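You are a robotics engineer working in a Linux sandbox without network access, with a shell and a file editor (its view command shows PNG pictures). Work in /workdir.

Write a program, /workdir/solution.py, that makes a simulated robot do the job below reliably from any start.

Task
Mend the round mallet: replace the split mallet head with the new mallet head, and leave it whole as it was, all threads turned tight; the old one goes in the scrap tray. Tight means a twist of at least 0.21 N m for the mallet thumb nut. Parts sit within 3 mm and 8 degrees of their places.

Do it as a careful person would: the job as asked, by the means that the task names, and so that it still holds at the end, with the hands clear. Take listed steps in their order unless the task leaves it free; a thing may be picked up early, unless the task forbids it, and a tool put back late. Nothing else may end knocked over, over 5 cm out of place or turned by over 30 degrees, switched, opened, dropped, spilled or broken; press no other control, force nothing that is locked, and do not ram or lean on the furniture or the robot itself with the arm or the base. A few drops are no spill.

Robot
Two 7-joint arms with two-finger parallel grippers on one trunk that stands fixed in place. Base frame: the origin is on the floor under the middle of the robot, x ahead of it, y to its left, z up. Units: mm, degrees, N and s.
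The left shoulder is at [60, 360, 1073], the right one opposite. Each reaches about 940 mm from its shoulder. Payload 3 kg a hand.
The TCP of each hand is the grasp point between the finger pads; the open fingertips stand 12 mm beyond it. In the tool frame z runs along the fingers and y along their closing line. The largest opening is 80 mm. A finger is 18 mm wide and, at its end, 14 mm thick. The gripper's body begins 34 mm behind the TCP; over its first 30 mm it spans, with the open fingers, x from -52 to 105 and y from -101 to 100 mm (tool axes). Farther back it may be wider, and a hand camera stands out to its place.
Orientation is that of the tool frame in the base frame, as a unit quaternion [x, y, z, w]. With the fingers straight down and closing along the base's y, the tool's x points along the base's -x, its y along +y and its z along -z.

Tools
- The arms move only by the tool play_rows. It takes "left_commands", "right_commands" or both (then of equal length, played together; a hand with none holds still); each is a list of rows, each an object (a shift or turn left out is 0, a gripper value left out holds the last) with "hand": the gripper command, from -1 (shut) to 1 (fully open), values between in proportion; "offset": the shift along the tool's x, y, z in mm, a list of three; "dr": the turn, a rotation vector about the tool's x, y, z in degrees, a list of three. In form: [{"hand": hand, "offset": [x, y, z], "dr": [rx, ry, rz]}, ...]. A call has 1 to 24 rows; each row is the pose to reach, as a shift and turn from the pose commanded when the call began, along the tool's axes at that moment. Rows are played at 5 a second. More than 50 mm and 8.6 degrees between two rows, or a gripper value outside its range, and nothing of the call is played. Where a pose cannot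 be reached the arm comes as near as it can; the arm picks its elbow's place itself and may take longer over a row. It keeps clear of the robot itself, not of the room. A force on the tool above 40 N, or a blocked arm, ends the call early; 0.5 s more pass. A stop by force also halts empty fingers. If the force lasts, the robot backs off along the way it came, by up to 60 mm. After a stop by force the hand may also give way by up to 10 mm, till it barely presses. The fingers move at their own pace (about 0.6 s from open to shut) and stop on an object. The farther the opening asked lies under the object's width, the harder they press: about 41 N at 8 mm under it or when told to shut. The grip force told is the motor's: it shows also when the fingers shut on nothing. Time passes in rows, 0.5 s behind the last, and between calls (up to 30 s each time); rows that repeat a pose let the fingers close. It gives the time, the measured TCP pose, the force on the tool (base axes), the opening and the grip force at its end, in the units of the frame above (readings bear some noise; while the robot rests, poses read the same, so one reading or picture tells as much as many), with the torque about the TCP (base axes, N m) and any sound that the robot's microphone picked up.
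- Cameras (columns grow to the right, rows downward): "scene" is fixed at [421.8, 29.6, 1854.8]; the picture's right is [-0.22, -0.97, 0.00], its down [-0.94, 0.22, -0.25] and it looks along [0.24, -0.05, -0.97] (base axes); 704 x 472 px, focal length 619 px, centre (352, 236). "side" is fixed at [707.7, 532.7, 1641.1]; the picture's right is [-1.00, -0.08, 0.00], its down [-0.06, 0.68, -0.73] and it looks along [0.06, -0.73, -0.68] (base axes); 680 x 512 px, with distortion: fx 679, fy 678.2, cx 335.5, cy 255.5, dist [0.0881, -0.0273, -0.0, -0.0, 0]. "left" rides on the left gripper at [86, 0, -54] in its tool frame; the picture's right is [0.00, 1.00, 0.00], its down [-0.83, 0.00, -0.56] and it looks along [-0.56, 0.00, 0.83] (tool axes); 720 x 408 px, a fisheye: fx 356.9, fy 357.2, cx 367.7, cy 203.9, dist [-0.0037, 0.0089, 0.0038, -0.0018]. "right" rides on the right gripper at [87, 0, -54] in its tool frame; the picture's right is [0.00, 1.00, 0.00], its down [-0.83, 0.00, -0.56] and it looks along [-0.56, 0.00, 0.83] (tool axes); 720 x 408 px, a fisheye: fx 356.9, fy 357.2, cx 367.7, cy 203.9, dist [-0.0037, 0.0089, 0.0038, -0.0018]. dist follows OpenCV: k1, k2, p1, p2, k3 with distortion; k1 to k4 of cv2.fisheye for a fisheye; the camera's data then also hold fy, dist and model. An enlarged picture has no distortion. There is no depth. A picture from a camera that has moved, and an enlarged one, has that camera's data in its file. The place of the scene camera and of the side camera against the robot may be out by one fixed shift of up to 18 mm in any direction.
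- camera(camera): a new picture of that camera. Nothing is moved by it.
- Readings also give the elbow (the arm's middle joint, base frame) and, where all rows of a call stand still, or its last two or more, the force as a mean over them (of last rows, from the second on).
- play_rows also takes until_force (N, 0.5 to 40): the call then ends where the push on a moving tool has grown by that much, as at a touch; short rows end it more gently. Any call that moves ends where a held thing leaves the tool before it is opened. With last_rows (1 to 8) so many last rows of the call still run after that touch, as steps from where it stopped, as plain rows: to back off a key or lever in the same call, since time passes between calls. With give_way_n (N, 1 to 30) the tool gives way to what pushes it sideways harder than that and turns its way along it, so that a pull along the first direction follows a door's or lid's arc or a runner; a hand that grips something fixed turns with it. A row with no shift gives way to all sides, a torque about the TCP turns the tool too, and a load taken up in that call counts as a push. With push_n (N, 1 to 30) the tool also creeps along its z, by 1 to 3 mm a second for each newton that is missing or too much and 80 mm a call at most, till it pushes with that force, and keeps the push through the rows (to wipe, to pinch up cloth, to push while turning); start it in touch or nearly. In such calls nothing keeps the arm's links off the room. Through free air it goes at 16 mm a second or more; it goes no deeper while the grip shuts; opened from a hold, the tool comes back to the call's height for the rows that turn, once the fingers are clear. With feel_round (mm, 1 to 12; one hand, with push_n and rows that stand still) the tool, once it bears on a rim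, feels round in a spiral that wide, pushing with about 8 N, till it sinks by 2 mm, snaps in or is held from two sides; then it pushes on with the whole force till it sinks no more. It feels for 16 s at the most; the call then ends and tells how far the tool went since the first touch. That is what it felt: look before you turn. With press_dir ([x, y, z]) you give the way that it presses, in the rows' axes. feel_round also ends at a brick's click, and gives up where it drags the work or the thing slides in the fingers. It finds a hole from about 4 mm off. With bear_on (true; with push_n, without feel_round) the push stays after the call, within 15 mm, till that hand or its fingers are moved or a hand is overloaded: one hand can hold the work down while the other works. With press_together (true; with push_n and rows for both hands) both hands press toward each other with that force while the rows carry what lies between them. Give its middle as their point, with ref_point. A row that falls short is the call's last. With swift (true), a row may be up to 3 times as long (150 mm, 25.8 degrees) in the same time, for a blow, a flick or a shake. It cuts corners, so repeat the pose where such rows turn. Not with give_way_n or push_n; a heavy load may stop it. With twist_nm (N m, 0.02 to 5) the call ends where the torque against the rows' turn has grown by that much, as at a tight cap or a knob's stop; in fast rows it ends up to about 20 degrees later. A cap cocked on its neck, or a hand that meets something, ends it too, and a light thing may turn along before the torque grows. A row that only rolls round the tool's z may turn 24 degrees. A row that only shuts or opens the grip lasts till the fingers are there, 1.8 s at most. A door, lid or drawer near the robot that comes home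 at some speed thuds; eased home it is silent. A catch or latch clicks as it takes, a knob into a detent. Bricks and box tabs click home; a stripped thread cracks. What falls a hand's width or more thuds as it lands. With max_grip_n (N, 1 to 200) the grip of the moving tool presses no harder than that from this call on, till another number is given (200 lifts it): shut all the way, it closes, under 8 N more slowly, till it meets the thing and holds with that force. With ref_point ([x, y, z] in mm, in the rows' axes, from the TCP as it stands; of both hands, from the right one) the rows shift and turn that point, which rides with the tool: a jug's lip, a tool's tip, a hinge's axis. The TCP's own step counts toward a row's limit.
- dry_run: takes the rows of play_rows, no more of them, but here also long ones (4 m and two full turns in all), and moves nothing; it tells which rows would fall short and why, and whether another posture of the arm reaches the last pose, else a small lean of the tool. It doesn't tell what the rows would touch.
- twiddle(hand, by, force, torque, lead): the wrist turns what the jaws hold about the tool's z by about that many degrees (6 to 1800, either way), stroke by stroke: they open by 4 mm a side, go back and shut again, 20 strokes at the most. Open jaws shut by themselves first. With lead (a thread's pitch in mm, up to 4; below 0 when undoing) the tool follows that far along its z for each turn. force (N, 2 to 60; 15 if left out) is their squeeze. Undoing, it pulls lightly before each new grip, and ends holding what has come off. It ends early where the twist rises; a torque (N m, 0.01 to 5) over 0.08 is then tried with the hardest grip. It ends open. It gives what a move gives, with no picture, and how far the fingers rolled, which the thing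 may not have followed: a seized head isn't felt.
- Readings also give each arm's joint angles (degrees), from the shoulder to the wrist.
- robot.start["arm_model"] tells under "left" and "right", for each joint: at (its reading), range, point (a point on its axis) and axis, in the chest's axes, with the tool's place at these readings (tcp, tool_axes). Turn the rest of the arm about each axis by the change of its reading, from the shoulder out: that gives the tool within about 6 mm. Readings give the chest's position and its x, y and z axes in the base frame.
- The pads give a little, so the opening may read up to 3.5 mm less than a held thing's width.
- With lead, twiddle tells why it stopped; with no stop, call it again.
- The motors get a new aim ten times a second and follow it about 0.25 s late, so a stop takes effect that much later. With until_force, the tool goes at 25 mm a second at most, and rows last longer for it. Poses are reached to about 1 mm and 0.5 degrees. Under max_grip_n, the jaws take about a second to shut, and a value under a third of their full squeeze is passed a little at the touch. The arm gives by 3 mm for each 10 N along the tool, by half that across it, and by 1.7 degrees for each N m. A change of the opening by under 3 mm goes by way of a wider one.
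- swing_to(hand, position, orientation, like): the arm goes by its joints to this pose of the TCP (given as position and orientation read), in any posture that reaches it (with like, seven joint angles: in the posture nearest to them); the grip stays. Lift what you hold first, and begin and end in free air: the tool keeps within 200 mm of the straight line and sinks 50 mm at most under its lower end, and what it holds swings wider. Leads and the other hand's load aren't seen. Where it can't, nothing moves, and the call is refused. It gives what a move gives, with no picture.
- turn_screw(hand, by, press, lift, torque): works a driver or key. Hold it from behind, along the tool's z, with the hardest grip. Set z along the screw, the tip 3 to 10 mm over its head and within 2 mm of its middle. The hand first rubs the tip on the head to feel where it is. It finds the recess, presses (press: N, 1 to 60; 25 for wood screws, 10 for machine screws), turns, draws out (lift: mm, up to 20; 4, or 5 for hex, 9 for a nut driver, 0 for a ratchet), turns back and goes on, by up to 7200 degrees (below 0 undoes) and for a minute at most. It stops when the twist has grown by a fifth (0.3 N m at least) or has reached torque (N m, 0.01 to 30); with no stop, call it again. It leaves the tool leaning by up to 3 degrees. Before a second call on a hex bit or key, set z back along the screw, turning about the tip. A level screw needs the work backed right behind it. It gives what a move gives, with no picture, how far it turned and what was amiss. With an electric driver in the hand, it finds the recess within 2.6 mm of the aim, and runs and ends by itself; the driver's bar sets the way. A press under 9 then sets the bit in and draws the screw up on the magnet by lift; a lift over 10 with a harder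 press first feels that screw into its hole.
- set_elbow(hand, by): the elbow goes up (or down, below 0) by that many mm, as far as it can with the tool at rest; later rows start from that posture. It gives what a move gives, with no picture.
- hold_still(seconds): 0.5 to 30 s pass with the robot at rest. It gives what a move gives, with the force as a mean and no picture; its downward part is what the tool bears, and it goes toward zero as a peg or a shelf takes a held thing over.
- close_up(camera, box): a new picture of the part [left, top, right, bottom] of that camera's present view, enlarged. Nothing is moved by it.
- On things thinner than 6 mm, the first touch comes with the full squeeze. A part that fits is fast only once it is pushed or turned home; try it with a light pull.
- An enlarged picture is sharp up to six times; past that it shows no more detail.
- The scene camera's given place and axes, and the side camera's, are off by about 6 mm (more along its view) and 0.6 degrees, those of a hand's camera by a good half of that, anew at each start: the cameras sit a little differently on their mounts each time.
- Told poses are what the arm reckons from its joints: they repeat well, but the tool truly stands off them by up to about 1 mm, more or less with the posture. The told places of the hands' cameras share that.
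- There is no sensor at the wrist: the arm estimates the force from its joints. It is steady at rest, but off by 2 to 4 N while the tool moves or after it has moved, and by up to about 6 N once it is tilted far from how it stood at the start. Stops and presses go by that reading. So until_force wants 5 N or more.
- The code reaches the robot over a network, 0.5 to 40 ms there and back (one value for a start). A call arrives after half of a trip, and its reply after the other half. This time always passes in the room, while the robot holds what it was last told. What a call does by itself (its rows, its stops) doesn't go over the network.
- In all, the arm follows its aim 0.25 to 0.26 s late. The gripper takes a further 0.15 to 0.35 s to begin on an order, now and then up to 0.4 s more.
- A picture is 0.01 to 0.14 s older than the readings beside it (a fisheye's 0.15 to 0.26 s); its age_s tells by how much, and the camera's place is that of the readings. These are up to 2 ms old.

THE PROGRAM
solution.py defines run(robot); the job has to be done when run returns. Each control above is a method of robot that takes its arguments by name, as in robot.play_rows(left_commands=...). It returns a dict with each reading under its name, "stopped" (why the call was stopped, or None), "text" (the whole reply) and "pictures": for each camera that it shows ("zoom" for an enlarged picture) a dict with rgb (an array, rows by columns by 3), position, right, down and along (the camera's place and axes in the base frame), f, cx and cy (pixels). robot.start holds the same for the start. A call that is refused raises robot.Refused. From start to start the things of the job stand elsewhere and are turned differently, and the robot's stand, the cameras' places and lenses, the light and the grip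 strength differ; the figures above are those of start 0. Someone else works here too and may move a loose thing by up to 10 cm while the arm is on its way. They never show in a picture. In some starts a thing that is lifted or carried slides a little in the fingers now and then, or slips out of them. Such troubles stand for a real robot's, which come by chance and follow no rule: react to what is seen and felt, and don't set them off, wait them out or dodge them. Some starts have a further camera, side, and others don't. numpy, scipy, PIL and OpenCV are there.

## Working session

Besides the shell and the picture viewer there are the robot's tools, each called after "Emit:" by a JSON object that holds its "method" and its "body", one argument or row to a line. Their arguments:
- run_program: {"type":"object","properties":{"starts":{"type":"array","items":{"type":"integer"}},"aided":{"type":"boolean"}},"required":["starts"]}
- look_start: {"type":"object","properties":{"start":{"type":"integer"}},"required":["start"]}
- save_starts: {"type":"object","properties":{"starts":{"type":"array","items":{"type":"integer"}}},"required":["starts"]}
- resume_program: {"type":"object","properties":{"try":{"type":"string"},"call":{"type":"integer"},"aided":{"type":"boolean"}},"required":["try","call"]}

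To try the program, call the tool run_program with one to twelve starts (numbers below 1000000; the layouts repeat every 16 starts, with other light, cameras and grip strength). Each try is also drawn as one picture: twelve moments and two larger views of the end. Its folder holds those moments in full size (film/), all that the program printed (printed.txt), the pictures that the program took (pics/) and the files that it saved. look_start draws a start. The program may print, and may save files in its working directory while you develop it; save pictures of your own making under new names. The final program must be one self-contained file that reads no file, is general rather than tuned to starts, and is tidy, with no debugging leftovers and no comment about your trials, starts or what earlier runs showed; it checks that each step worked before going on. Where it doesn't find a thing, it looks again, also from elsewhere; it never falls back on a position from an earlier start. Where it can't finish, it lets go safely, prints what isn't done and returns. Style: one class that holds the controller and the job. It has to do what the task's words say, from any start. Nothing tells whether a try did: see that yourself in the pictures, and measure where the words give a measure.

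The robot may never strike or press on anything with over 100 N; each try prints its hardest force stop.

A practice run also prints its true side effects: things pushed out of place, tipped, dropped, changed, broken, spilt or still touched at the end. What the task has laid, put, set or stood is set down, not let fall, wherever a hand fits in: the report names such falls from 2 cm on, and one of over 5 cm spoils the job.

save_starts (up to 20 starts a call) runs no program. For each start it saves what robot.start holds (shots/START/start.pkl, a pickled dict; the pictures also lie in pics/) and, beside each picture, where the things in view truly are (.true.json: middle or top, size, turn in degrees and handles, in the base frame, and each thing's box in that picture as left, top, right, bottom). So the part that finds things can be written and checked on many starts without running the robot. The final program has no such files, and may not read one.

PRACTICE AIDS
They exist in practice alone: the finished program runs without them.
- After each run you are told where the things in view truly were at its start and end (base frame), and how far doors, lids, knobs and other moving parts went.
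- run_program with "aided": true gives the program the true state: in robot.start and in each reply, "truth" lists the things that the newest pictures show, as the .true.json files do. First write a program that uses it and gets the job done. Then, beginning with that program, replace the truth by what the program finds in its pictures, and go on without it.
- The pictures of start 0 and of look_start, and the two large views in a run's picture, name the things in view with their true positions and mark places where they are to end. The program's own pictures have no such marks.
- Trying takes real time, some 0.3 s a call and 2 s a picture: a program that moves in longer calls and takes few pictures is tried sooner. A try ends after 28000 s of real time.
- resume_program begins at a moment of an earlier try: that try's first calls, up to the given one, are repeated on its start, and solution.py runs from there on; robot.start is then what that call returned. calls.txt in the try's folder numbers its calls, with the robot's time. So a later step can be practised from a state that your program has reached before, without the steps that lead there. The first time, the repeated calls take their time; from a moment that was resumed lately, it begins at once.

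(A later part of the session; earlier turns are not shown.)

```bash
cd /workdir && ls && cat build.sh && wc -l src/*.py && cat src/b_job.py
```

```text
build.sh
dev
pics
runs
shots
solution.py
src
src_v1
src_v2
src_v3
src_v4
src_v5
start0
#!/bin/bash
cd /workdir
if [ "$1" = final ]; then cat src/a_vision.py src/b_job.py > solution.py; else cat src/a_vision.py src/b_job.py src/z_trace.py > solution.py; fi
python -c "import ast;ast.parse(open('/workdir/solution.py').read())"
  453 src/a_vision.py
  929 src/b_job.py
   28 src/y_drop.py
   38 src/y_flip.py
   53 src/y_lay.py
   10 src/y_lean.py
   38 src/y_near.py
   19 src/y_tw.py
   33 src/y_tw2.py
   52 src/y_tw3.py
   87 src/z_trace.py
 1740 total


class MalletRepair:
    """Drives the robot through the job. A step that did not work raises RuntimeError."""

    def __init__(self, robot):
        self.robot = robot
        self.state = robot.start
        chest, chest_axes = np.array(self.state["chest position"]), np.array(self.state["chest axes"])
        self.shoulder = {hand: chest + np.array(self.state["arm_model"][hand]["point"][1]) @ chest_axes
                         for hand in SENSE}
        self.first_pose = {hand: self.pose(hand) for hand in SENSE}
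        self.lens = dict(self.state["pictures"])
        self.tint = {camera: bench_tint(pic["rgb"]) for camera, pic in self.lens.items()}
        self.offset = {camera: np.zeros(3) for camera in self.lens}
        self.touched = {}       # for each calibrated hand, the collar's height as it felt it
        self.hand = None        # the hand at work; the other one is parked
        self.load = None        # what it holds: (part, foot, axis), in tool axes
        self.collar = None      # the middle of the top of the handle's collar
        self.bench = None       # the height of the bench
        self.mounted = ["handle", "split head", "hoop", "washer", "nut"]
        self.raised = 0.0       # how far the topmost of these stands over its seat
        self.loose = {}         # (foot, axis) of the parts on the bench and in the tray
        self.lost = None        # a part that may have fallen, and so may rest any way up
        self.misses = []        # where it has been sought in vain
        self.tray = None        # (middle, yaw)
        self.on_bench = np.ones(MAP.shape[:2], bool)
        self.room = np.zeros(MAP.shape[:2])
        self.clutter = np.zeros((0, 3))

    # Moving

    def pose(self, hand=None):
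        hand = hand or self.hand
        return (np.array(self.state[hand + "_position"], float),
                Rotation.from_quat(self.state[hand + "_orientation"]).as_matrix())

    def reading(self, name):
        return self.state[f"{self.hand}_{name}"]

    def play(self, rows, opening=None, **options):
        """Play rows with the hand at work; gives why they were stopped, or None."""
        if opening is not None:
            rows = [dict(row, hand=opening / 40 - 1) for row in rows]
        self.state = self.robot.play_rows(**{self.hand + "_commands": rows}, **options)
        return self.state["stopped"]

    def grip(self, opening):
        self.play([{}], opening)

    def follow(self, poses, step=40.0, **options):
        """Pass through poses, by at most `step` a row; gives why it was stopped, or None."""
        poses = list(poses)
        for _ in range(8):
            start, start_axes = tcp, axes = self.pose()
            rows = []
            while poses and len(rows) < 21:
                shift, turn = poses[0][0] - tcp, turn_of(axes.T @ poses[0][1])
                left = np.ceil(max(np.linalg.norm(shift) / step, np.linalg.norm(turn) / 8, 1))
                tcp, axes = tcp + shift / left, axes @ rotation(turn / left)
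                rows.append({"offset": ((tcp - start) @ start_axes).tolist(),
                             "dr": turn_of(start_axes.T @ axes).tolist()})
                if left == 1:
                    poses.pop(0)
            stopped = self.play(rows if poses else rows + rows[-1:], **options)
            if stopped or not poses:
                return stopped
        return "the arm makes no headway"

    def go(self, tcp, axes=None, via=(), within=2.0, **options):
        """Move through free air, and correct the pose once if it is missed."""
        axes = self.pose()[1] if axes is None else axes
        for poses, allowed in (([*via, (tcp, axes)], within), ([(tcp, axes)], within + 3)):
            stopped = self.follow(poses, **options)
            if stopped:
                raise RuntimeError(stopped)
            if np.linalg.norm(self.pose()[0] - tcp) < allowed:
                return
        raise RuntimeError("the arm does not reach its pose")

    def feel_to(self, tcp, axes, step=2.5):
        """Move slowly to a pose till something is met; gives how far short of it that was, or None."""
        stopped = self.follow([(tcp, axes)], step=step, until_force=TOUCH)
        if self.load and not self.holds():
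            raise RuntimeError(f"the {self.load[0]} has left the fingers")
        return np.linalg.norm(self.pose()[0] - tcp) if stopped else None

    def reach(self, tcp, axes):
        """Bring the open fingers round a part."""
        if (self.feel_to(tcp, axes, step=4) or 0) > 3:
            raise RuntimeError("the fingers met something on their way")

    def roll(self, angle, opening=None, press=0.0, step=24.0, **options):
        """Set the grip, then roll the tool about its z; gives why it was stopped, or None."""
        count, shift = int(np.ceil(abs(angle) / step)), [0, 0, press]
        rows = [{}] + [{"offset": shift}] * bool(press)
        rows += [{"offset": shift, "dr": [0, 0, angle * k / count]} for k in range(1, count + 1)]
        return self.play(rows, opening, **options)

    def roll_to(self, joint):
        """The roll that brings the last joint to this angle."""
        return SENSE[self.hand] * (joint - self.reading("joint angles")[6])

    def safe_height(self):
        """The TCP's height at which the hand and its load clear the mallet."""
        if self.collar is None:
            return self.pose()[0][2]
        hang = np.linalg.norm(self.load[1]) if self.load else 0
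        return self.collar[2] + HEIGHT["handle"] + 22 + max(hang, 24)

    def highest(self, tcp, axes):
        """The point over this one that is as near to the safe height as the arm reaches."""
        shoulder = self.shoulder[self.hand]
        wrist = wrist_of(shoulder, tcp, axes)[0]
        spare = shoulder[2] + np.sqrt(max(FULL_STRETCH ** 2 - apart(wrist, shoulder) ** 2, 0)) - wrist[2]
        return tcp + max(0, min(spare, self.safe_height() - tcp[2])) * UP

    def passage(self, tcp, axes):
        """The point at the safe height that is as nearly over this one as the arm reaches."""
        shoulder, tcp = self.shoulder[self.hand], np.append(tcp[:2], max(tcp[2], self.safe_height()))
        wrist = wrist_of(shoulder, tcp, axes)[0]
        reach = np.sqrt(FULL_STRETCH ** 2 - (wrist[2] - shoulder[2]) ** 2)
        return tcp + max(0, apart(wrist, shoulder) - reach) * unit((shoulder - wrist) * [1, 1, 0])

    def rise(self):
        tcp, axes = self.pose()
        top = self.highest(tcp, axes)
        if top[2] > tcp[2] + 2:
            self.go(top, within=5, step=20)

    def raise_elbow(self):
        """Bring the elbow back up if it has swung aside."""
        shoulder = self.shoulder[self.hand]
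        aside = unit(np.cross(UP, wrist_of(shoulder, *self.pose())[0] - shoulder))
        if abs((self.reading("elbow") - shoulder) @ aside) > 45:
            with suppress(self.robot.Refused):
                self.state = self.robot.set_elbow(hand=self.hand, by=150)

    def cross_to(self, tcp, axes, **options):
        """Rise, and cross over to a pose above tcp, turning the way that the last joint allows."""
        self.rise()
        self.raise_elbow()
        start, start_axes = self.pose()
        shoulder = self.shoulder[self.hand]
        swing = bearing_of(tcp - shoulder) - bearing_of(start - shoulder)
        turn = bearing_of(axes[:, 1]) - bearing_of(start_axes[:, 1])
        joint = self.reading("joint angles")[6]
        turn = min(turn + 360 * np.arange(-2, 3),
                   key=lambda t: abs(joint + SENSE[self.hand] * (swing - t) - np.mean(ROLL_RANGE)))
        lean = turn_of((rotation(turn * UP) @ start_axes).T @ axes)
        count = int(max(apart(start, tcp) / 36, abs(turn) / 7.5)) + 1
        poses = []
        for share in np.arange(1, count) / count:
            turned = rotation(share * turn * UP) @ start_axes @ rotation(share * lean)
            poses.append((self.passage(start + share * (tcp - start), turned), turned))
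        self.go(self.highest(tcp, axes), axes, via=poses, **options)

    def rest_pose(self):
        """Aside, out of the other arm's way and the scene camera's view."""
        shoulder = self.shoulder[self.hand]
        return shoulder + [350, np.sign(shoulder[1]) * 160, 180], tool_axes(0)

    def shoulder_is_flipped(self):
        return abs(self.reading("joint angles")[2]) > 90

    def retreat(self):
        """Go to the rest pose, and there into the usual posture."""
        tcp, axes = self.rest_pose()
        self.cross_to(tcp, axes, within=10)
        if self.shoulder_is_flipped():
            with suppress(self.robot.Refused):
                self.state = self.robot.swing_to(hand=self.hand, position=tcp.tolist(), like=REST_JOINTS,
                                                 orientation=Rotation.from_matrix(axes).as_quat().tolist())

    def travel(self, tcp, axes, **options):
        """Go to a pose above tcp, and be there in the posture that the clearances assume."""
        self.cross_to(tcp, axes, **options)
        if self.shoulder_is_flipped():
            self.retreat()
            self.cross_to(tcp, axes, **options)
        self.raise_elbow()

    def park(self):
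        if self.hand:
            self.retreat()
            self.hand = None

    def switch_to(self, hand):
        if hand != self.hand:
            self.park()
            self.hand = hand

    def use(self, hand=None):
        """Work with this hand, or with the one nearer to the mallet."""
        self.switch_to(hand or min(SENSE, key=lambda side: apart(self.shoulder[side], self.collar)))
        if self.hand not in self.touched:
            self.calibrate()

    def over_mallet(self):
        self.use()
        self.travel(self.collar, tool_axes(bearing_of(self.collar - self.shoulder[self.hand])))

    def holds(self, part=None):
        """Whether the fingers stand as wide as the load, or this part, is."""
        part = part or self.load[0]
        return GRIP[part][1] - 4 < self.reading("gripper_width") < 2 * RADIUS[part] + 2

    # Seeing

    def picture(self, camera, around=None):
        """A new picture; an enlarged one if points are given that it has to show."""
        tcp, axes = self.pose(camera) if camera in SENSE else (np.zeros(3), np.eye(3))
        shift = axes @ self.offset[camera]
        if around is None:
            pic = dict(self.robot.camera(camera=camera)["pictures"][camera])
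            self.note_tint(camera, pic)
        else:
            first, first_axes = self.first_pose.get(camera, (tcp, axes))
            pixels = project(self.lens[camera], first + (around - shift - tcp) @ axes @ first_axes.T)
            size = np.array(self.lens[camera]["rgb"].shape[1::-1])
            side = np.clip(np.ptp(pixels, axis=0).max() + 10, 90, size.min())
            corner = np.clip((pixels.min(0) + pixels.max(0) - side) / 2, 0, size - side)
            box = [int(v) for v in (*corner, *(corner + side))]
            pic = dict(self.robot.close_up(camera=camera, box=box)["pictures"]["zoom"])
        pic.update(camera=camera, position=np.array(pic["position"]) + shift,
                   tints=tints(pic["rgb"]) - self.tint[camera], tone=np.log(pic["rgb"].astype(np.float32) + 20))
        if camera in SENSE:
            pic["tool"] = (tcp, axes, self.state[camera + "_gripper_width"])
        return pic

    def note_tint(self, camera, pic):
        """Take the bench's colour from a picture; once the bench is mapped, only from its bare parts."""
        if not self.room.any():
            self.tint[camera] = bench_tint(pic["rgb"])
        elif (bare := (self.room > 10) & cells_in(pic, self.bench)).sum() > 4000:
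            self.tint[camera] = warmest(from_above(pic, tints(pic["rgb"]), self.bench)[bare])

    def views(self):
        """Pictures of the work place: the scene camera's, then a hand's from one place after another."""
        self.park()
        yield self.picture("scene")
        for hand in SENSE:
            for ahead, inward in ((480, 260), (600, 200), (520, 60)):
                self.switch_to(hand)
                shoulder = self.shoulder[hand]
                self.travel(shoulder + [ahead, -np.sign(shoulder[1]) * inward, 170], tool_axes(0), within=5)
                yield self.picture(hand)

    def spot_mallet(self, pic, heights, allowed=1):
        """The collar of the whole mallet as a picture and an enlargement show it, or None."""
        brass = likeness(pic, "nut")
        found = [peak for z in heights
                 for peak in peaks(allowed * ring_scores(pic, brass, RINGS["mallet"], z), z, 2, 0.4)]
        for _, collar in sorted(found, key=lambda peak: -peak[0])[:4]:
            zoom = self.picture(pic["camera"], column(collar, 50, 115))
            ray = unit(collar + HEIGHT["handle"] * UP - pic["position"])
            guesses = [(collar + depth * ray, UP) for depth in (-40, -20, 0, 20, 40)]
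            collar, _, clearness = best_fit(zoom, solid(self.mounted), guesses, (5, 5, 10))
            if clearness > 0.5 and has_colour(zoom, "nut", collar + SEAT["nut"] * UP):
                return collar
        return None

    def spot_tray(self, pic):
        """Look for the tray; a known place is given up only for a clear or a much better fit."""
        allowed, enough = self.on_bench, 0.5
        if self.tray:
            off = apart(MAP, self.tray[0])
            allowed, enough = allowed & (off < 130), np.clip(tray_in(pic, self.bench, off < 8)[0] + 0.15, 0.5, 0.77)
        score, middle, yaw = tray_in(pic, self.bench, allowed)
        there = score > enough and in_view(pic, tray_points(middle, yaw)).all()
        if there:
            self.tray = (middle, yaw)
        return there

    def spot(self, pic, part):
        """The most convincing sight of a loose part, near its place if that is known: (merit, pose)."""
        known = {other: under(other, *pose) for other, pose in self.loose.items()}
        place = known.pop(part, None)
        allowed = self.on_bench & (place is None or apart(MAP, place) < 130)
        allowed &= ~self.hidden_by(pic, self.collar + np.arange(0, HEIGHT["handle"], 10)[:, None] * UP, 18)
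        for other, point in known.items():
            allowed &= apart(MAP, point) > RADIUS[other]
        found = peaks(allowed * ring_scores(pic, likeness(pic, part), RINGS[part], self.bench), self.bench, 4, 0.3)
        if place is not None and any(apart(point, place) < 10 for _, point in found):
< truncated lines 315-620 >
...not self.lift_off(part):
            raise RuntimeError(f"the {part} sticks to the handle")

    def lift_off(self, part):
        """Lift the gripped top part a little; puts it back and gives False if the mallet comes along."""
        tcp, axes = self.pose()
        lift = HEIGHT[part] / 2
        self.go(tcp + lift * UP, step=lift / 3, within=4)
        pic = self.mallet_picture()
        stayed, came = (fit(pic, solid(self.mounted[:-1]), self.collar + z * UP, shift=1.5) for z in (0, lift - 1))
        if (came if came[2] > stayed[2] + 0.06 else stayed)[0][2] > self.collar[2] + lift / 2:
            self.feel_to(tcp, axes)
            return False
        self.take_up(part, self.where(part)[0] + self.pose()[0] - tcp, UP)
        return True

    def take_up(self, part, foot, axis):
        """Note that the shut fingers hold a part in this pose."""
        if not self.holds(part):
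            raise RuntimeError(f"the fingers did not get the {part}")
        tcp, axes = self.pose()
        self.load = (part, (foot - tcp) @ axes, axis @ axes)
        self.forget(part)
        self.lost, self.misses = None, []

    def forget(self, part):
        self.loose.pop(part, None)
        if part in self.mounted:
            self.mounted.remove(part)
            self.raised = 0.0

    def hand_over(self):
        """Pass a load that is held by its side or its foot to the other hand, which takes it by its top."""
        giver, taker = self.hand, other_hand(self.hand)
        part, foot, axis = self.load
        across = np.array([0, np.sign(self.shoulder[taker][1]), 0])
        offered, level = unit(across + (1 - abs(axis[2])) * UP), frame(-UP, across)
        axes = {giver: turn_between(level @ axis, offered) @ level,
                taker: frame(-UP if "head" in part else np.array([-1.0, 0, 0]), -offered)}
        upright = {giver: tool_axes(bearing_of(across)), taker: tool_axes(0)}
        meeting = self.meeting_point(axes)
        self.travel(self.passage(meeting, upright[giver]), upright[giver])
        try:
            self.go(meeting - axes[giver] @ (foot + axis * HEIGHT[part] / 2), axes[giver])
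            self.see_load(self.picture(giver, column(meeting - 45 * UP, HEIGHT[part] / 2 + 25, 90)))
            self.take_over(taker, axes[taker][:, 0])
        finally:
            self.go(self.passage(meeting, upright[self.hand]), upright[self.hand], within=20)

    def take_over(self, taker, camera_side):
        """Grip what the hand at work holds out; whichever hand then is empty goes to its rest pose."""
        giver, load = self.hand, self.load
        tcp, axes = self.pose()
        part, foot, axis = load[0], tcp + axes @ load[1], axes @ load[2]
        tcp, axes = foot + (GRIP[part][0] + 1.5 + FINGERTIP) * axis, frame(camera_side, -axis)
        self.hand, self.load = taker, None
        try:
            self.go(tcp + 110 * axis, axes, opening=OPENING[part])
            self.go(tcp + 30 * axis, axes, step=20)
            self.reach(tcp, axes)
            self.grip(0)
            self.take_up(part, foot, axis)
        finally:
            self.hand, holder = (giver, taker) if self.load else (taker, giver)
            self.load = self.load or load
            self.grip(OPENING[part])
            tcp, axes = self.pose()
            self.go(tcp - 80 * axes[:, 2], within=20, step=20)
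            aside = self.pose()[0] + [0, 120 * np.sign(self.shoulder[self.hand][1]), 0]
            self.go(self.passage(aside, tool_axes(0)), tool_axes(0), within=20)
            self.retreat()
            self.hand = holder

    def holding_at(self, foot):
        """The pose near the present one that has the load upright with its foot here."""
        axes = self.pose()[1]
        axes = turn_between(axes @ self.load[2], UP) @ axes
        return foot - axes @ self.load[1], axes

    def carry(self, goal):
        """Bring the load over the best place at its goal; gives that place."""
        part, foot, upright = self.load
        for _ in range(4):
            _, place, axes = self.stance(self.hand, part, UP, upright, self.places(part, goal))
            if place is None:
                raise RuntimeError(f"the {part} cannot be brought to the {goal}")
            self.travel(place - axes @ foot, axes)
            if goal == "mallet":
                return place
            if not self.look_round():
                return place if goal == "bench" else min(
                    (spot for _, spot in self.places(part, goal)), key=lambda spot: apart(spot, place))
        raise RuntimeError("things do not stay in their places")

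    def let_go(self):
        part, self.load = self.load[0], None
        self.grip(OPENING[part])

    def set_down(self, goal):
        """Stand the load on the bench or in the tray."""
        part, place = self.load[0], self.carry(goal)
        self.go(*self.holding_at(place + 45 * UP), step=20)
        self.see_load(self.picture(self.hand, column(place + 42 * UP, RADIUS[part] + 10, HEIGHT[part] + 6)))
        self.go(*self.holding_at(place + 35 * UP))
        met = self.feel_to(*self.holding_at(place - 8 * UP))
        if met is None or met > 14:
            self.room[apart(MAP, place) < 40] = 0
            if goal == "tray":
                self.retreat()
                self.spot_tray(self.picture("scene"))
            raise RuntimeError(f"the {part} does not come to stand in its place")
        self.let_go()
        self.loose[part] = (place, UP)
        self.go(self.pose()[0] + 42 * UP, step=20)
        if not self.see_loose(part) or goal == "tray" and not self.is_scrapped(part):
            raise RuntimeError(f"the {part} does not stand where it was put")

    def line_up(self):
        """Hold the load upright over the stud and measure both; gives the collar as the stud's tip has it."""
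        for _ in range(3):
            self.go(*self.holding_at(self.collar + (HEIGHT["handle"] + 24) * UP))
            pic = self.mallet_picture()
            self.see_load(pic)
            if (self.pose()[1] @ self.load[2])[2] > np.cos(np.radians(1.5)):
                break
        if self.load[0] != "new head":
            self.collar = self.see_mallet(pic, self.mounted)
        if self.load[0] in ("washer", "nut"):
            return fit(pic, STUD_TIP, self.collar, shift=(1, 1, 0))[0]
        return self.collar

    def slide_on(self):
        """Slide the load down the handle: to its seat, or the nut to where the thread begins."""
        part = self.load[0]
        lift = THREAD if part == "nut" else 0.0
        self.carry("mallet")
        for ahead, aside in AIMS:
            aim = self.line_up() + rotation(bearing_of(-self.pose()[1][:, 0]) * UP) @ [ahead, aside, 0]
            for gap in (14, 5):
                self.go(*self.holding_at(aim + (HEIGHT["handle"] + gap) * UP))
            if (self.feel_to(*self.holding_at(aim + (SEAT[part] + lift - 4) * UP)) or 0) < 7.5:
                break
            self.rise()
        else:
            raise RuntimeError(f"the {part} catches on its way down")
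        self.let_go()
        self.mounted.append(part)
        self.raised = lift
        self.rise()
        if not self.see_top(part) or abs(self.raised - lift) > SEAT_PLAY:
            raise RuntimeError(f"the {part} does not sit as it should")

    def recover(self, part):
        """After a step that failed: get clear, and find the part again unless it is still held."""
        if self.load and self.holds():
            return self.rise()
        self.load = None
        if self.hand:
            self.grip(min(80, max(OPENING[part], self.reading("gripper_width"))))
            self.rise()
        if part == "nut" or "nut" not in self.mounted:
            self.over_mallet()
            if self.see_top(part, range(0, HEIGHT["handle"] - SEAT[part] + 4, 5)):
                self.loose.pop(part, None)
                return
        if part in self.loose:
            self.misses.append(under(part, *self.loose[part]))
        self.forget(part)
        self.lost = part
        self.survey(part)

    def transfer(self, part, goal):
        """Bring a part to the bench, the tray or the mallet, trying again after a mishap."""
        def attempt():
            if goal == "tray" and self.is_scrapped(part) and not self.plan(part, *self.where(part), goal)[0]:
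                return
            if part == "nut" and part in self.mounted:
                self.unscrew()
            elif not self.load:
                self.pick(part, goal)
            if self.load[2][2] > -0.6:
                self.hand_over()
            if self.stance(self.hand, part, UP, self.load[2], self.places(part, goal))[1] is None:
                self.set_down("bench")
                self.pick(part, goal)
            if goal == "mallet":
                self.slide_on()
            else:
                self.set_down(goal)

        self.persist(attempt, lambda: self.recover(part), tries=6)

    @staticmethod
    def persist(attempt, recover, tries):
        for _ in range(tries - 1):
            try:
                return attempt()
            except RuntimeError as mishap:
                print(f"Trying again: {mishap}.")
                recover()
        return attempt()

    # The thread

    def face_nut(self):
        self.over_mallet()
        if not self.see_top("nut"):
            raise RuntimeError("the nut is not seen on the mallet")

    def grasp_nut(self, joint):
        """Put the open fingers round the nut, with the last joint at this angle."""
        self.roll(self.roll_to(joint), opening=40)
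        tcp = grasp_point("nut", *self.where("nut"), -UP)
        axes = tool_axes(bearing_of(-self.pose()[1][:, 0]))
        if self.pose()[0][2] > tcp[2] + 10:
            self.go(tcp + 20 * UP, axes)
            self.reach(tcp, axes)
        else:
            self.go(tcp, axes)

    def stroke(self, way, most=360):
        """Take a new hold and turn the nut as far as the wrist goes: way 1 tightens, -1 undoes."""
        begin, end = ROLL_RANGE[::way * SENSE[self.hand]]
        self.grasp_nut(begin)
        angle = np.clip(self.roll_to(end), -most, most)
        stopped = self.roll(angle, opening=0, press=1.2 if way > 0 else 0)
        if stopped or not self.holds("nut"):
            raise RuntimeError(stopped or "the fingers do not hold the nut")
        self.raised = np.clip(self.raised - angle / 360 * PITCH, 0, THREAD)

    def unscrew(self):
        """Turn the nut off its thread; ends holding it."""
        self.face_nut()
        needed = int((THREAD - self.raised) / PITCH * 360 / np.ptp(ROLL_RANGE)) + 1
        for count in range(1, needed + 8):
            self.stroke(-1)
            if count >= needed and self.lift_off("nut"):
                return
        raise RuntimeError("the nut does not come off")

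    def is_tight(self):
        """Take a new hold and turn the nut slowly; gives whether the twist rises far enough."""
        self.grasp_nut(np.mean(ROLL_RANGE))
        self.grip(0)
        return bool(self.roll(40, step=2, twist_nm=TIGHT + TWIST_NOISE))

    def tighten(self):
        """Turn the nut down its whole thread, and on till the fingers slip, which limits the twist."""
        self.face_nut()
        self.raised, tight = THREAD, False
        for _ in range(14):
            self.stroke(1, most=self.raised / PITCH * 360 + 120)
            tight = self.raised == 0 and self.is_tight() and self.is_tight()
            if tight:
                break
        self.grip(48)
        self.rise()
        if not self.see_top("nut", range(0, 10, 3)) or self.raised > SEAT_PLAY:
            raise RuntimeError("the nut does not sit on the washer")
        if not tight:
            raise RuntimeError("the nut does not get tight")

    def fasten(self):
        """Screw the nut on; if it runs wrong, it is taken off and put on anew."""
        def attempt():
            self.transfer("nut", "mallet")
            self.tighten()

        self.persist(attempt, lambda: self.recover("nut"), tries=3)

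    # The job

    def find_mallet(self):
        for hand in SENSE:
            self.switch_to(hand)
        for pic in self.views():
            self.collar = self.spot_mallet(pic, self.shoulder["left"][2] + np.arange(-260, 40, 30))
            if self.collar is not None:
                break
        else:
            raise RuntimeError("the mallet is nowhere to be seen")
        first_sight = self.collar
        self.use()
        if pic["camera"] == "scene":
            self.offset["scene"] += self.collar - first_sight

    def find_others(self):
        self.park()
        scene = self.picture("scene")
        covered = self.map_bench(scene)
        if not any(map(self.spot_tray, self.views())):
            raise RuntimeError("the tray is nowhere to be seen")
        self.survey("new head")
        self.map_clutter(scene, covered)

    def check_tray(self):
        """See that the split head is still in the tray, and put it back if not."""
        self.lost = "split head"
        self.survey("split head")
        self.spot_tray(self.picture("scene"))
        if not self.is_scrapped("split head"):
            self.transfer("split head", "tray")

    def put_aside(self):
        """Stand what is still held on the bench, or else on whatever is under it, and open the hand."""
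        if self.load and self.holds():
            with suppress(RuntimeError):
                self.set_down("bench")
        if self.load and self.holds():
            with suppress(RuntimeError):
                self.feel_to(*self.holding_at(np.append(self.pose()[0][:2], self.bench - 8)), step=4)
        if self.load:
            self.let_go()
        elif self.hand:
            self.grip(max(self.reading("gripper_width"), 62))

    def mend(self):
        steps = [("find the mallet", partial(self.persist, self.find_mallet, self.park, 3)),
                 ("find the tray and the new head", partial(self.persist, self.find_others, self.park, 2))]
        for part in ("nut", "washer", "hoop"):
            steps.append((f"take the {part} off", partial(self.transfer, part, "bench")))
        steps.append(("put the split head in the tray", partial(self.transfer, "split head", "tray")))
        for part in ("new head", "hoop", "washer"):
            steps.append((f"put the {part} on", partial(self.transfer, part, "mallet")))
        steps += [("screw the nut tight", self.fasten), ("check the tray", self.check_tray)]
        try:
            while steps:
                steps[0][1]()
                steps.pop(0)
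            print("Done: the mallet has its new head and a tight nut, and the split head is in the tray.")
        except Exception as trouble:
            print(f"Stopped: {trouble}. Not done: {', '.join(name for name, _ in steps)}.")
            with suppress(RuntimeError, self.robot.Refused):
                self.put_aside()
        with suppress(RuntimeError, self.robot.Refused):
            self.park()


def run(robot):
    MalletRepair(robot).mend()
```

```bash
cd /workdir && sed -n 310,625p src/b_job.py
```

```text
        if pose:
            self.loose[part] = pose
        return bool(pose)

    def survey(self, part):
        """Find a loose part, looking from one place after another till a sight is convincing."""
        best = (-np.inf, None)
        for pic in self.views():
            best = max(best, self.spot(pic, part), key=lambda sight: sight[0])
            if best[0] > CONVINCING:
                break
        if best[1] is None:
            raise RuntimeError(f"the {part} is nowhere to be seen")
        self.loose[part] = best[1]

    def look_round(self):
        """Look down from the hand; gives whether anything lies elsewhere than was thought."""
        def places():
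            return [self.tray[0], *(foot for foot, _ in self.loose.values())]

        before, pic = places(), self.picture(self.hand)
        self.spot_tray(pic)
        for part, pose in self.loose.items():
            merit, seen = self.spot(pic, part) if part != "split head" or part == self.lost else (0, pose)
            self.loose[part] = seen if merit > CONVINCING / 2 else pose
        return (apart(before, places()) > 12).any()

    def hidden_by(self, pic, points, radius):
        """The cells of the map that balls round some points hide from a camera."""
        hidden, rays = np.zeros(MAP.shape[:2], np.uint8), points - pic["position"]
        for ray, stretch in zip(rays, (self.bench - pic["position"][2]) / rays[:, 2]):
            row, col = ((pic["position"] + stretch * ray)[:2] - MAP[0, 0]) / CELL
            if 0 < stretch < 10:
                cv2.circle(hidden, (int(col), int(row)), int(radius * stretch / CELL), 1, -1)
        return hidden > 0

    def map_bench(self, pic):
        """Note where the bench is, and where it is bare; gives the cells that something covers."""
        arms = [np.linspace(a, b, 8) for hand in SENSE for a, b in pairwise(
            [self.shoulder[hand], self.state[hand + "_elbow"],
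             wrist_of(self.shoulder[hand], *self.pose(hand))[0], self.pose(hand)[0] + 50 * UP])]
        seen = cells_in(pic, self.bench) & ~self.hidden_by(pic, np.vstack(arms), 115)
        wood = seen & (cv2.blur(from_above(pic, likeness(pic, "bench"), self.bench), (3, 3)) > 0.4)
        smooth = seen & (from_above(pic, steepness(pic), self.bench) < 0.03)
        near = wood & (apart(MAP, self.collar) < 250) & (MAP[..., 0] > self.collar[0])
        wood, smooth = patch_at(opened(wood, 8), near), patch_at(opened(smooth, 6), near)
        if not (wood & smooth).any():
            raise RuntimeError("the bench is nowhere to be seen")
        behind_edge = MAP[..., 0] >= np.percentile(MAP[wood & smooth, 0], 0.3)
        right, left = np.percentile(MAP[behind_edge & smooth, 1], [0.3, 99.7])
        self.on_bench = behind_edge & (~seen | (MAP[..., 1] >= right) & (MAP[..., 1] <= left))
        free = np.pad(self.on_bench & ~opened(~smooth, 10), 1).astype(np.uint8)
        self.room = CELL * cv2.distanceTransform(free, cv2.DIST_L2, 5)[1:-1, 1:-1]
        return self.on_bench & seen & ~smooth & ~wood

    def map_clutter(self, pic, covered):
        """Take whatever large thing covers the bench, and has no part in the job, as tall."""
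        tall = opened(covered & ~self.hidden_by(pic, self.obstacles(), 22), 24)
        rim = MAP[tall & (cv2.blur(tall.astype(np.float32), (3, 3)) < 0.9)][::4]
        self.clutter = np.array([(x, y, self.bench + z) for x, y in rim for z in range(20, 240, 40)]).reshape(-1, 3)
        self.on_bench &= ~tall

    def see_mallet(self, pic, parts):
        """Where the collar is, going by the handle and these parts on it."""
        collar = np.append(self.collar[:2], self.touched[self.hand])
        collar, _, clearness = fit(pic, solid(parts), collar, shift=(2.5, 2.5, 0))
        if clearness < CLEAR["handle"]:
            raise RuntimeError("the mallet does not look as it should")
        return collar

    def sight_mallet(self):
        """Where the collar is according to a camera that may still be well off."""
        pic = self.picture(self.hand, column(self.collar + 5 * UP, 54, HEIGHT["handle"]))
        guesses = [(foot, UP) for foot in (self.collar, *ring(self.collar, 9, 6), *ring(self.collar, 18, 12))]
        collar, _, clearness = best_fit(pic, solid(self.mounted), guesses, 5)
        if clearness < CLEAR["handle"]:
            raise RuntimeError("the hand's camera does not find the mallet")
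        return collar

    def mallet_picture(self):
        points = column(self.collar + 5 * UP, 36, HEIGHT["handle"])
        if self.load:
            tcp, axes = self.pose()
            part, foot, _ = self.load
            points = np.vstack([points, column(tcp + axes @ foot, RADIUS[part] + 3, HEIGHT[part] + 3)])
        return self.picture(self.hand, points)

    def see_top(self, part, lifts=None):
        """Whether a part is the topmost on the mallet, about so far over its seat; notes how far."""
        pic = self.mallet_picture()
        below = [other for other in self.mounted if other != part]
        seat = self.collar + SEAT[part] * UP
        fits = [fit(pic, solid([part]), seat + lift * UP, shift=(1, 1, 2)) for lift in lifts or [self.raised]]
        foot, _, clearness = max(fits, key=lambda f: f[2] * (apart(f[0], seat) < 4))
        on_handle = apart(foot, seat) < 4 and foot[2] > seat[2] - 4
        if clearness < CLEAR[part] or not on_handle or not has_colour(pic, part, foot):
            return False
        self.collar = self.see_mallet(pic, below + [part] if foot[2] < seat[2] + SEAT_PLAY else below)
        ray = foot - pic["position"]
        foot = foot + ray * ((self.collar - foot)[:2] @ ray[:2]) / (ray[:2] @ ray[:2])
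        self.mounted, self.raised = below + [part], foot[2] - self.collar[2] - SEAT[part]
        return True

    def see_load(self, pic):
        """Measure how the part sits in the fingers, and mark what it hides in the picture."""
        part, foot, axis = self.load
        tcp, axes = self.pose()
        foot, axis, clearness = fit(pic, solid([part]), tcp + axes @ foot, axes @ axis, shift=3.5, tilt=5)
        if not self.holds() or clearness < CLEAR[part] - 0.12:
            raise RuntimeError(f"the {part} is not in the fingers as it should be")
        self.load = (part, (foot - tcp) @ axes, axis @ axes)
        rims = np.concatenate([ring(z * UP, r + 1.5) for r, z in SECTION[part]]) @ turn_between(UP, axis).T
        hull = cv2.convexHull(project(pic, foot + rims).astype(np.int32))
        pic["free"] = cv2.fillConvexPoly(np.ones(pic["rgb"].shape[:2], np.float32), hull, 0)

    def calibrate(self):
        """Find how the hand's camera shows colours, and how far it sits off its told place.

        Two looks at the mallet from opposite sides give the level part, a touch on the stud the rest.
        """
        hand = self.hand
        axes = tool_axes(bearing_of(self.collar - self.shoulder[hand]))
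        if not self.touched:
            self.travel(self.collar + (HEIGHT["handle"] + 110) * UP, axes, within=5, opening=80)
            heights = self.collar[2] + np.array([-25, 0, 25])
            collar = self.spot_mallet(self.picture(hand), heights, apart(MAP, self.collar) < 80)
            if collar is None:
                raise RuntimeError("the hand's camera does not find the mallet")
            self.collar = collar
        self.travel(self.collar, axes, opening=80)
        self.picture(hand)
        one = self.sight_mallet()
        self.roll(-180 * SENSE[hand])
        self.go(self.highest(self.collar, axes), rotation(180 * UP) @ axes)
        other, axes = self.sight_mallet(), self.pose()[1]
        collar = (one + other) / 2
        touch = collar + (HEIGHT["handle"] + FINGERTIP) * UP + 6 * axes[:, 1]
        self.go(touch + 18 * UP, opening=0)
        if self.feel_to(touch - 18 * UP, axes, step=1.8) is None:
            raise RuntimeError("the stud is not felt where it is seen")
        collar[2] = self.pose()[0][2] - FINGERTIP - HEIGHT["handle"]
        self.offset[hand] = (collar - other) @ axes
        self.collar, self.bench = collar, collar[2] - BENCH_BELOW_COLLAR
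        self.touched[hand] = collar[2]
        self.rise()

    # Planning

    def obstacles(self, without=None):
        """Points on all that stands on the bench, apart from one part."""
        base = np.append(self.collar[:2], self.bench)
        columns = [(base, BLOCK_RADIUS, BLOCK_HEIGHT), (base, RADIUS["handle"], BENCH_BELOW_COLLAR),
                   (base, 8, BENCH_BELOW_COLLAR + HEIGHT["handle"])]
        columns += [(base, RADIUS[part], BENCH_BELOW_COLLAR + SEAT[part] + HEIGHT[part])
                    for part in self.mounted[1:]]
        columns += [(foot, RADIUS[part], HEIGHT[part]) for part, (foot, _) in self.loose.items() if part != without]
        return np.vstack([*(column(*c) for c in columns), tray_points(*self.tray), self.clutter])

    def in_tray(self, foot):
        if self.tray is None:
            return False
        middle, yaw = self.tray
        return (np.abs((foot - middle) @ rotation(yaw * UP))[:2] < np.array(TRAY_SIZE[:2]) / 2 - 15).all()

    def is_scrapped(self, part):
        return part in self.loose and self.in_tray(under(part, *self.loose[part]))

    def places(self, part, goal):
        """Where a part's foot may go, as (cost, foot)."""
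        if goal == "mallet":
            return [(0, self.collar + SEAT[part] * UP)]
        if goal == "tray":
            floor = self.tray[0] + TRAY_FLOOR * UP
            return [(0, floor)] + [(8, foot) for foot in ring(floor, 12, 8)]
        cells, room = MAP[::10, ::10].reshape(-1, 2), self.room[::10, ::10].ravel()
        space = np.minimum(room, cdist(cells, self.obstacles(part)[:, :2]).min(1)) - RADIUS[part]
        cost = 0.04 * apart(cells, self.collar) + 0.8 * np.maximum(65 - space, 0) + 0.2 * np.maximum(130 - room, 0)
        return [(cost[k], np.append(cells[k], self.bench)) for k in np.argsort(cost) if space[k] > 25]

    def stance(self, hand, part, axis, upright, places, limit=np.inf):
        """The best of some places to hold a part at, and the tool's axes there: (cost, foot, axes)."""
        shoulder, best = self.shoulder[hand], (limit, None, None)
        points, present = self.obstacles(part), self.state[hand + "_joint angles"][6]
        for place_cost, foot in places:
            at_mallet = apart(foot, self.collar) < 10
            tcp, bearing = grasp_point(part, foot, axis, upright), bearing_of(foot - shoulder)
            hover = np.append(tcp[:2], self.collar[2] + 145 + GRIP[part][0]) if at_mallet else tcp + 50 * UP
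            if place_cost >= best[0] or np.linalg.norm(tcp - shoulder) > FULL_STRETCH + WRIST_OFFSET + TOOL_LENGTH:
                continue
            near, joints = points[apart(points, tcp) < 350], EASY_ROLLS
            if lies(axis):
                joint = (SENSE[hand] * (bearing - bearing_of(axis)) - ROLL_RANGE[0]) % 360 + ROLL_RANGE[0]
                joints = [joint] if joint < ROLL_RANGE[1] and abs(upright[0]) < 0.3 else []
            for cost, joint in sorted((place_cost + 0.03 * (abs(j - present) + abs(j + 40)), j) for j in joints):
                if cost >= best[0]:
                    break
                axes = tool_axes(bearing - SENSE[hand] * joint, upright)
                stretch = stretch_of(shoulder, hover, axes)
                cost += 0.4 * max(stretch - 665, 0) if stretch < FULL_STRETCH else np.inf
                if cost < best[0] and not at_mallet:
                    gap = clearance(shoulder, tcp, axes, OPENING[part], near, self.bench)
                    cost += max(28 - gap, 0) + 4 * max(12 - gap, 0) if gap > 1 else np.inf
                if cost < best[0]:
                    best = (cost, foot, axes)
        return best

    def plan(self, part, foot, axis, goal):
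        """The hand, and its axes, that can best take a part from here and bring it to its goal, if any."""
        places, best = self.places(part, goal), (np.inf, None, None)
        for lean in LEANS:
            upright = rotation([0, -lean, 0]) @ -UP
            for hand in SENSE:
                cost = 0.8 * abs(lean) + 8 * (hand != self.hand) + 6 * (hand not in self.touched)
                cost, _, axes = self.stance(hand, part, axis, upright, [(cost, foot)], best[0])
                if axes is not None and axis[2] > 0.6:
                    cost += self.stance(hand, part, UP, upright, places, min(best[0] - cost + 1, 200))[0]
                if cost < best[0]:
                    best = (cost, hand, axes)
        return best[1:]

    def meeting_point(self, axes):
        """A point high over a clear part of the bench, near the load, that each hand reaches with its axes."""
        def cost(place):
            excess = sum(max(stretch_of(self.shoulder[hand], place[1], axes[hand]) - 640, 0) for hand in SENSE)
            return place[0] + 0.04 * apart(place[1], self.pose()[0]) + excess

        height = self.collar[2] + 250
        places = [(value, np.append(foot[:2], height)) for value, foot in self.places(self.load[0], "bench")]
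        return min([*places, (100, np.array([self.collar[0], 0, height]))], key=cost)[1]

    # Handling the parts

    def where(self, part):
        """A part's foot and axis."""
        return self.loose.get(part) or (self.collar + (SEAT[part] + self.raised) * UP, UP)

    def approach(self, part, goal):
        """Bring an open hand over a part, and see that the part is where the hand is aimed."""
        for _ in range(6):
            foot, axis = self.where(part)
            hand, axes = self.plan(part, foot, axis, goal)
            if hand is None:
                raise RuntimeError(f"no hand can get at the {part}")
            if axis[2] < 0.6 and other_hand(hand) not in self.touched:
                self.use(other_hand(hand))
            self.use(hand)
            self.travel(grasp_point(part, foot, axis, UP @ axes), axes, opening=OPENING[part])
            if part in self.mounted:
                if self.see_top(part):
                    return
                break
            elif not self.look_round():
                self.go(grasp_point(part, *self.where(part), UP @ axes) + 42 * UP, axes, step=20)
                if not self.see_loose(part):
                    break
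                if apart(self.where(part)[0], foot) < 6 and self.where(part)[1] @ axis > 0.98:
                    return
        raise RuntimeError(f"the {part} is not where it was")

    def topple(self, part):
        """Push a flat part that stands on its edge over onto its foot."""
        foot, axis = self.where(part)
        tcp, axes = foot + (RADIUS[part] / 2 + FINGERTIP) * UP, self.pose()[1]
        self.go(tcp + 32 * axis + 30 * UP, opening=0)
        self.reach(tcp + 32 * axis, axes)
        self.feel_to(tcp - 10 * axis, axes, step=5)

    def pick(self, part, goal):
        self.approach(part, goal)
        foot, axis = self.where(part)
        if lies(axis) and HEIGHT[part] < RADIUS[part]:
            self.topple(part)
            raise RuntimeError(f"the {part} stood on its edge")
        axes = self.pose()[1]
        tcp = grasp_point(part, foot, axis, UP @ axes)
        self.go(tcp + 28 * UP if part in self.loose else np.append(tcp[:2], self.collar[2] + 116), axes)
        self.reach(tcp, axes)
        self.grip(0)
        if part in self.loose:
            self.take_up(part, foot, axis)
        elif not self.lift_off(part):
            raise RuntimeError(f"the {part} sticks to the handle")

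    def lift_off(self, part):
        """Lift the gripped top part a little; puts it back and gives False if the mallet comes along."""
        tcp, axes = self.pose()
        lift = HEIGHT[part] / 2
        self.go(tcp + lift * UP, step=lift / 3, within=4)
        pic = self.mallet_picture()
        stayed, came = (fit(pic, solid(self.mounted[:-1]), self.collar + z * UP, shift=1.5) for z in (0, lift - 1))
        if (came if came[2] > stayed[2] + 0.06 else stayed)[0][2] > self.collar[2] + lift / 2:
            self.feel_to(tcp, axes)
            return False
        self.take_up(part, self.where(part)[0] + self.pose()[0] - tcp, UP)
        return True

    def take_up(self, part, foot, axis):
        """Note that the shut fingers hold a part in this pose."""
        if not self.holds(part):
            raise RuntimeError(f"the fingers did not get the {part}")
        tcp, axes = self.pose()
        self.load = (part, (foot - tcp) @ axes, axis @ axes)
        self.forget(part)
        self.lost, self.misses = None, []

    def forget(self, part):
        self.loose.pop(part, None)
        if part in self.mounted:
            self.mounted.remove(part)
            self.raised = 0.0

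    def hand_over(self):
        """Pass a load that is held by its side or its foot to the other hand, which takes it by its top."""
        giver, taker = self.hand, other_hand(self.hand)
        part, foot, axis = self.load
        across = np.array([0, np.sign(self.shoulder[taker][1]), 0])
```

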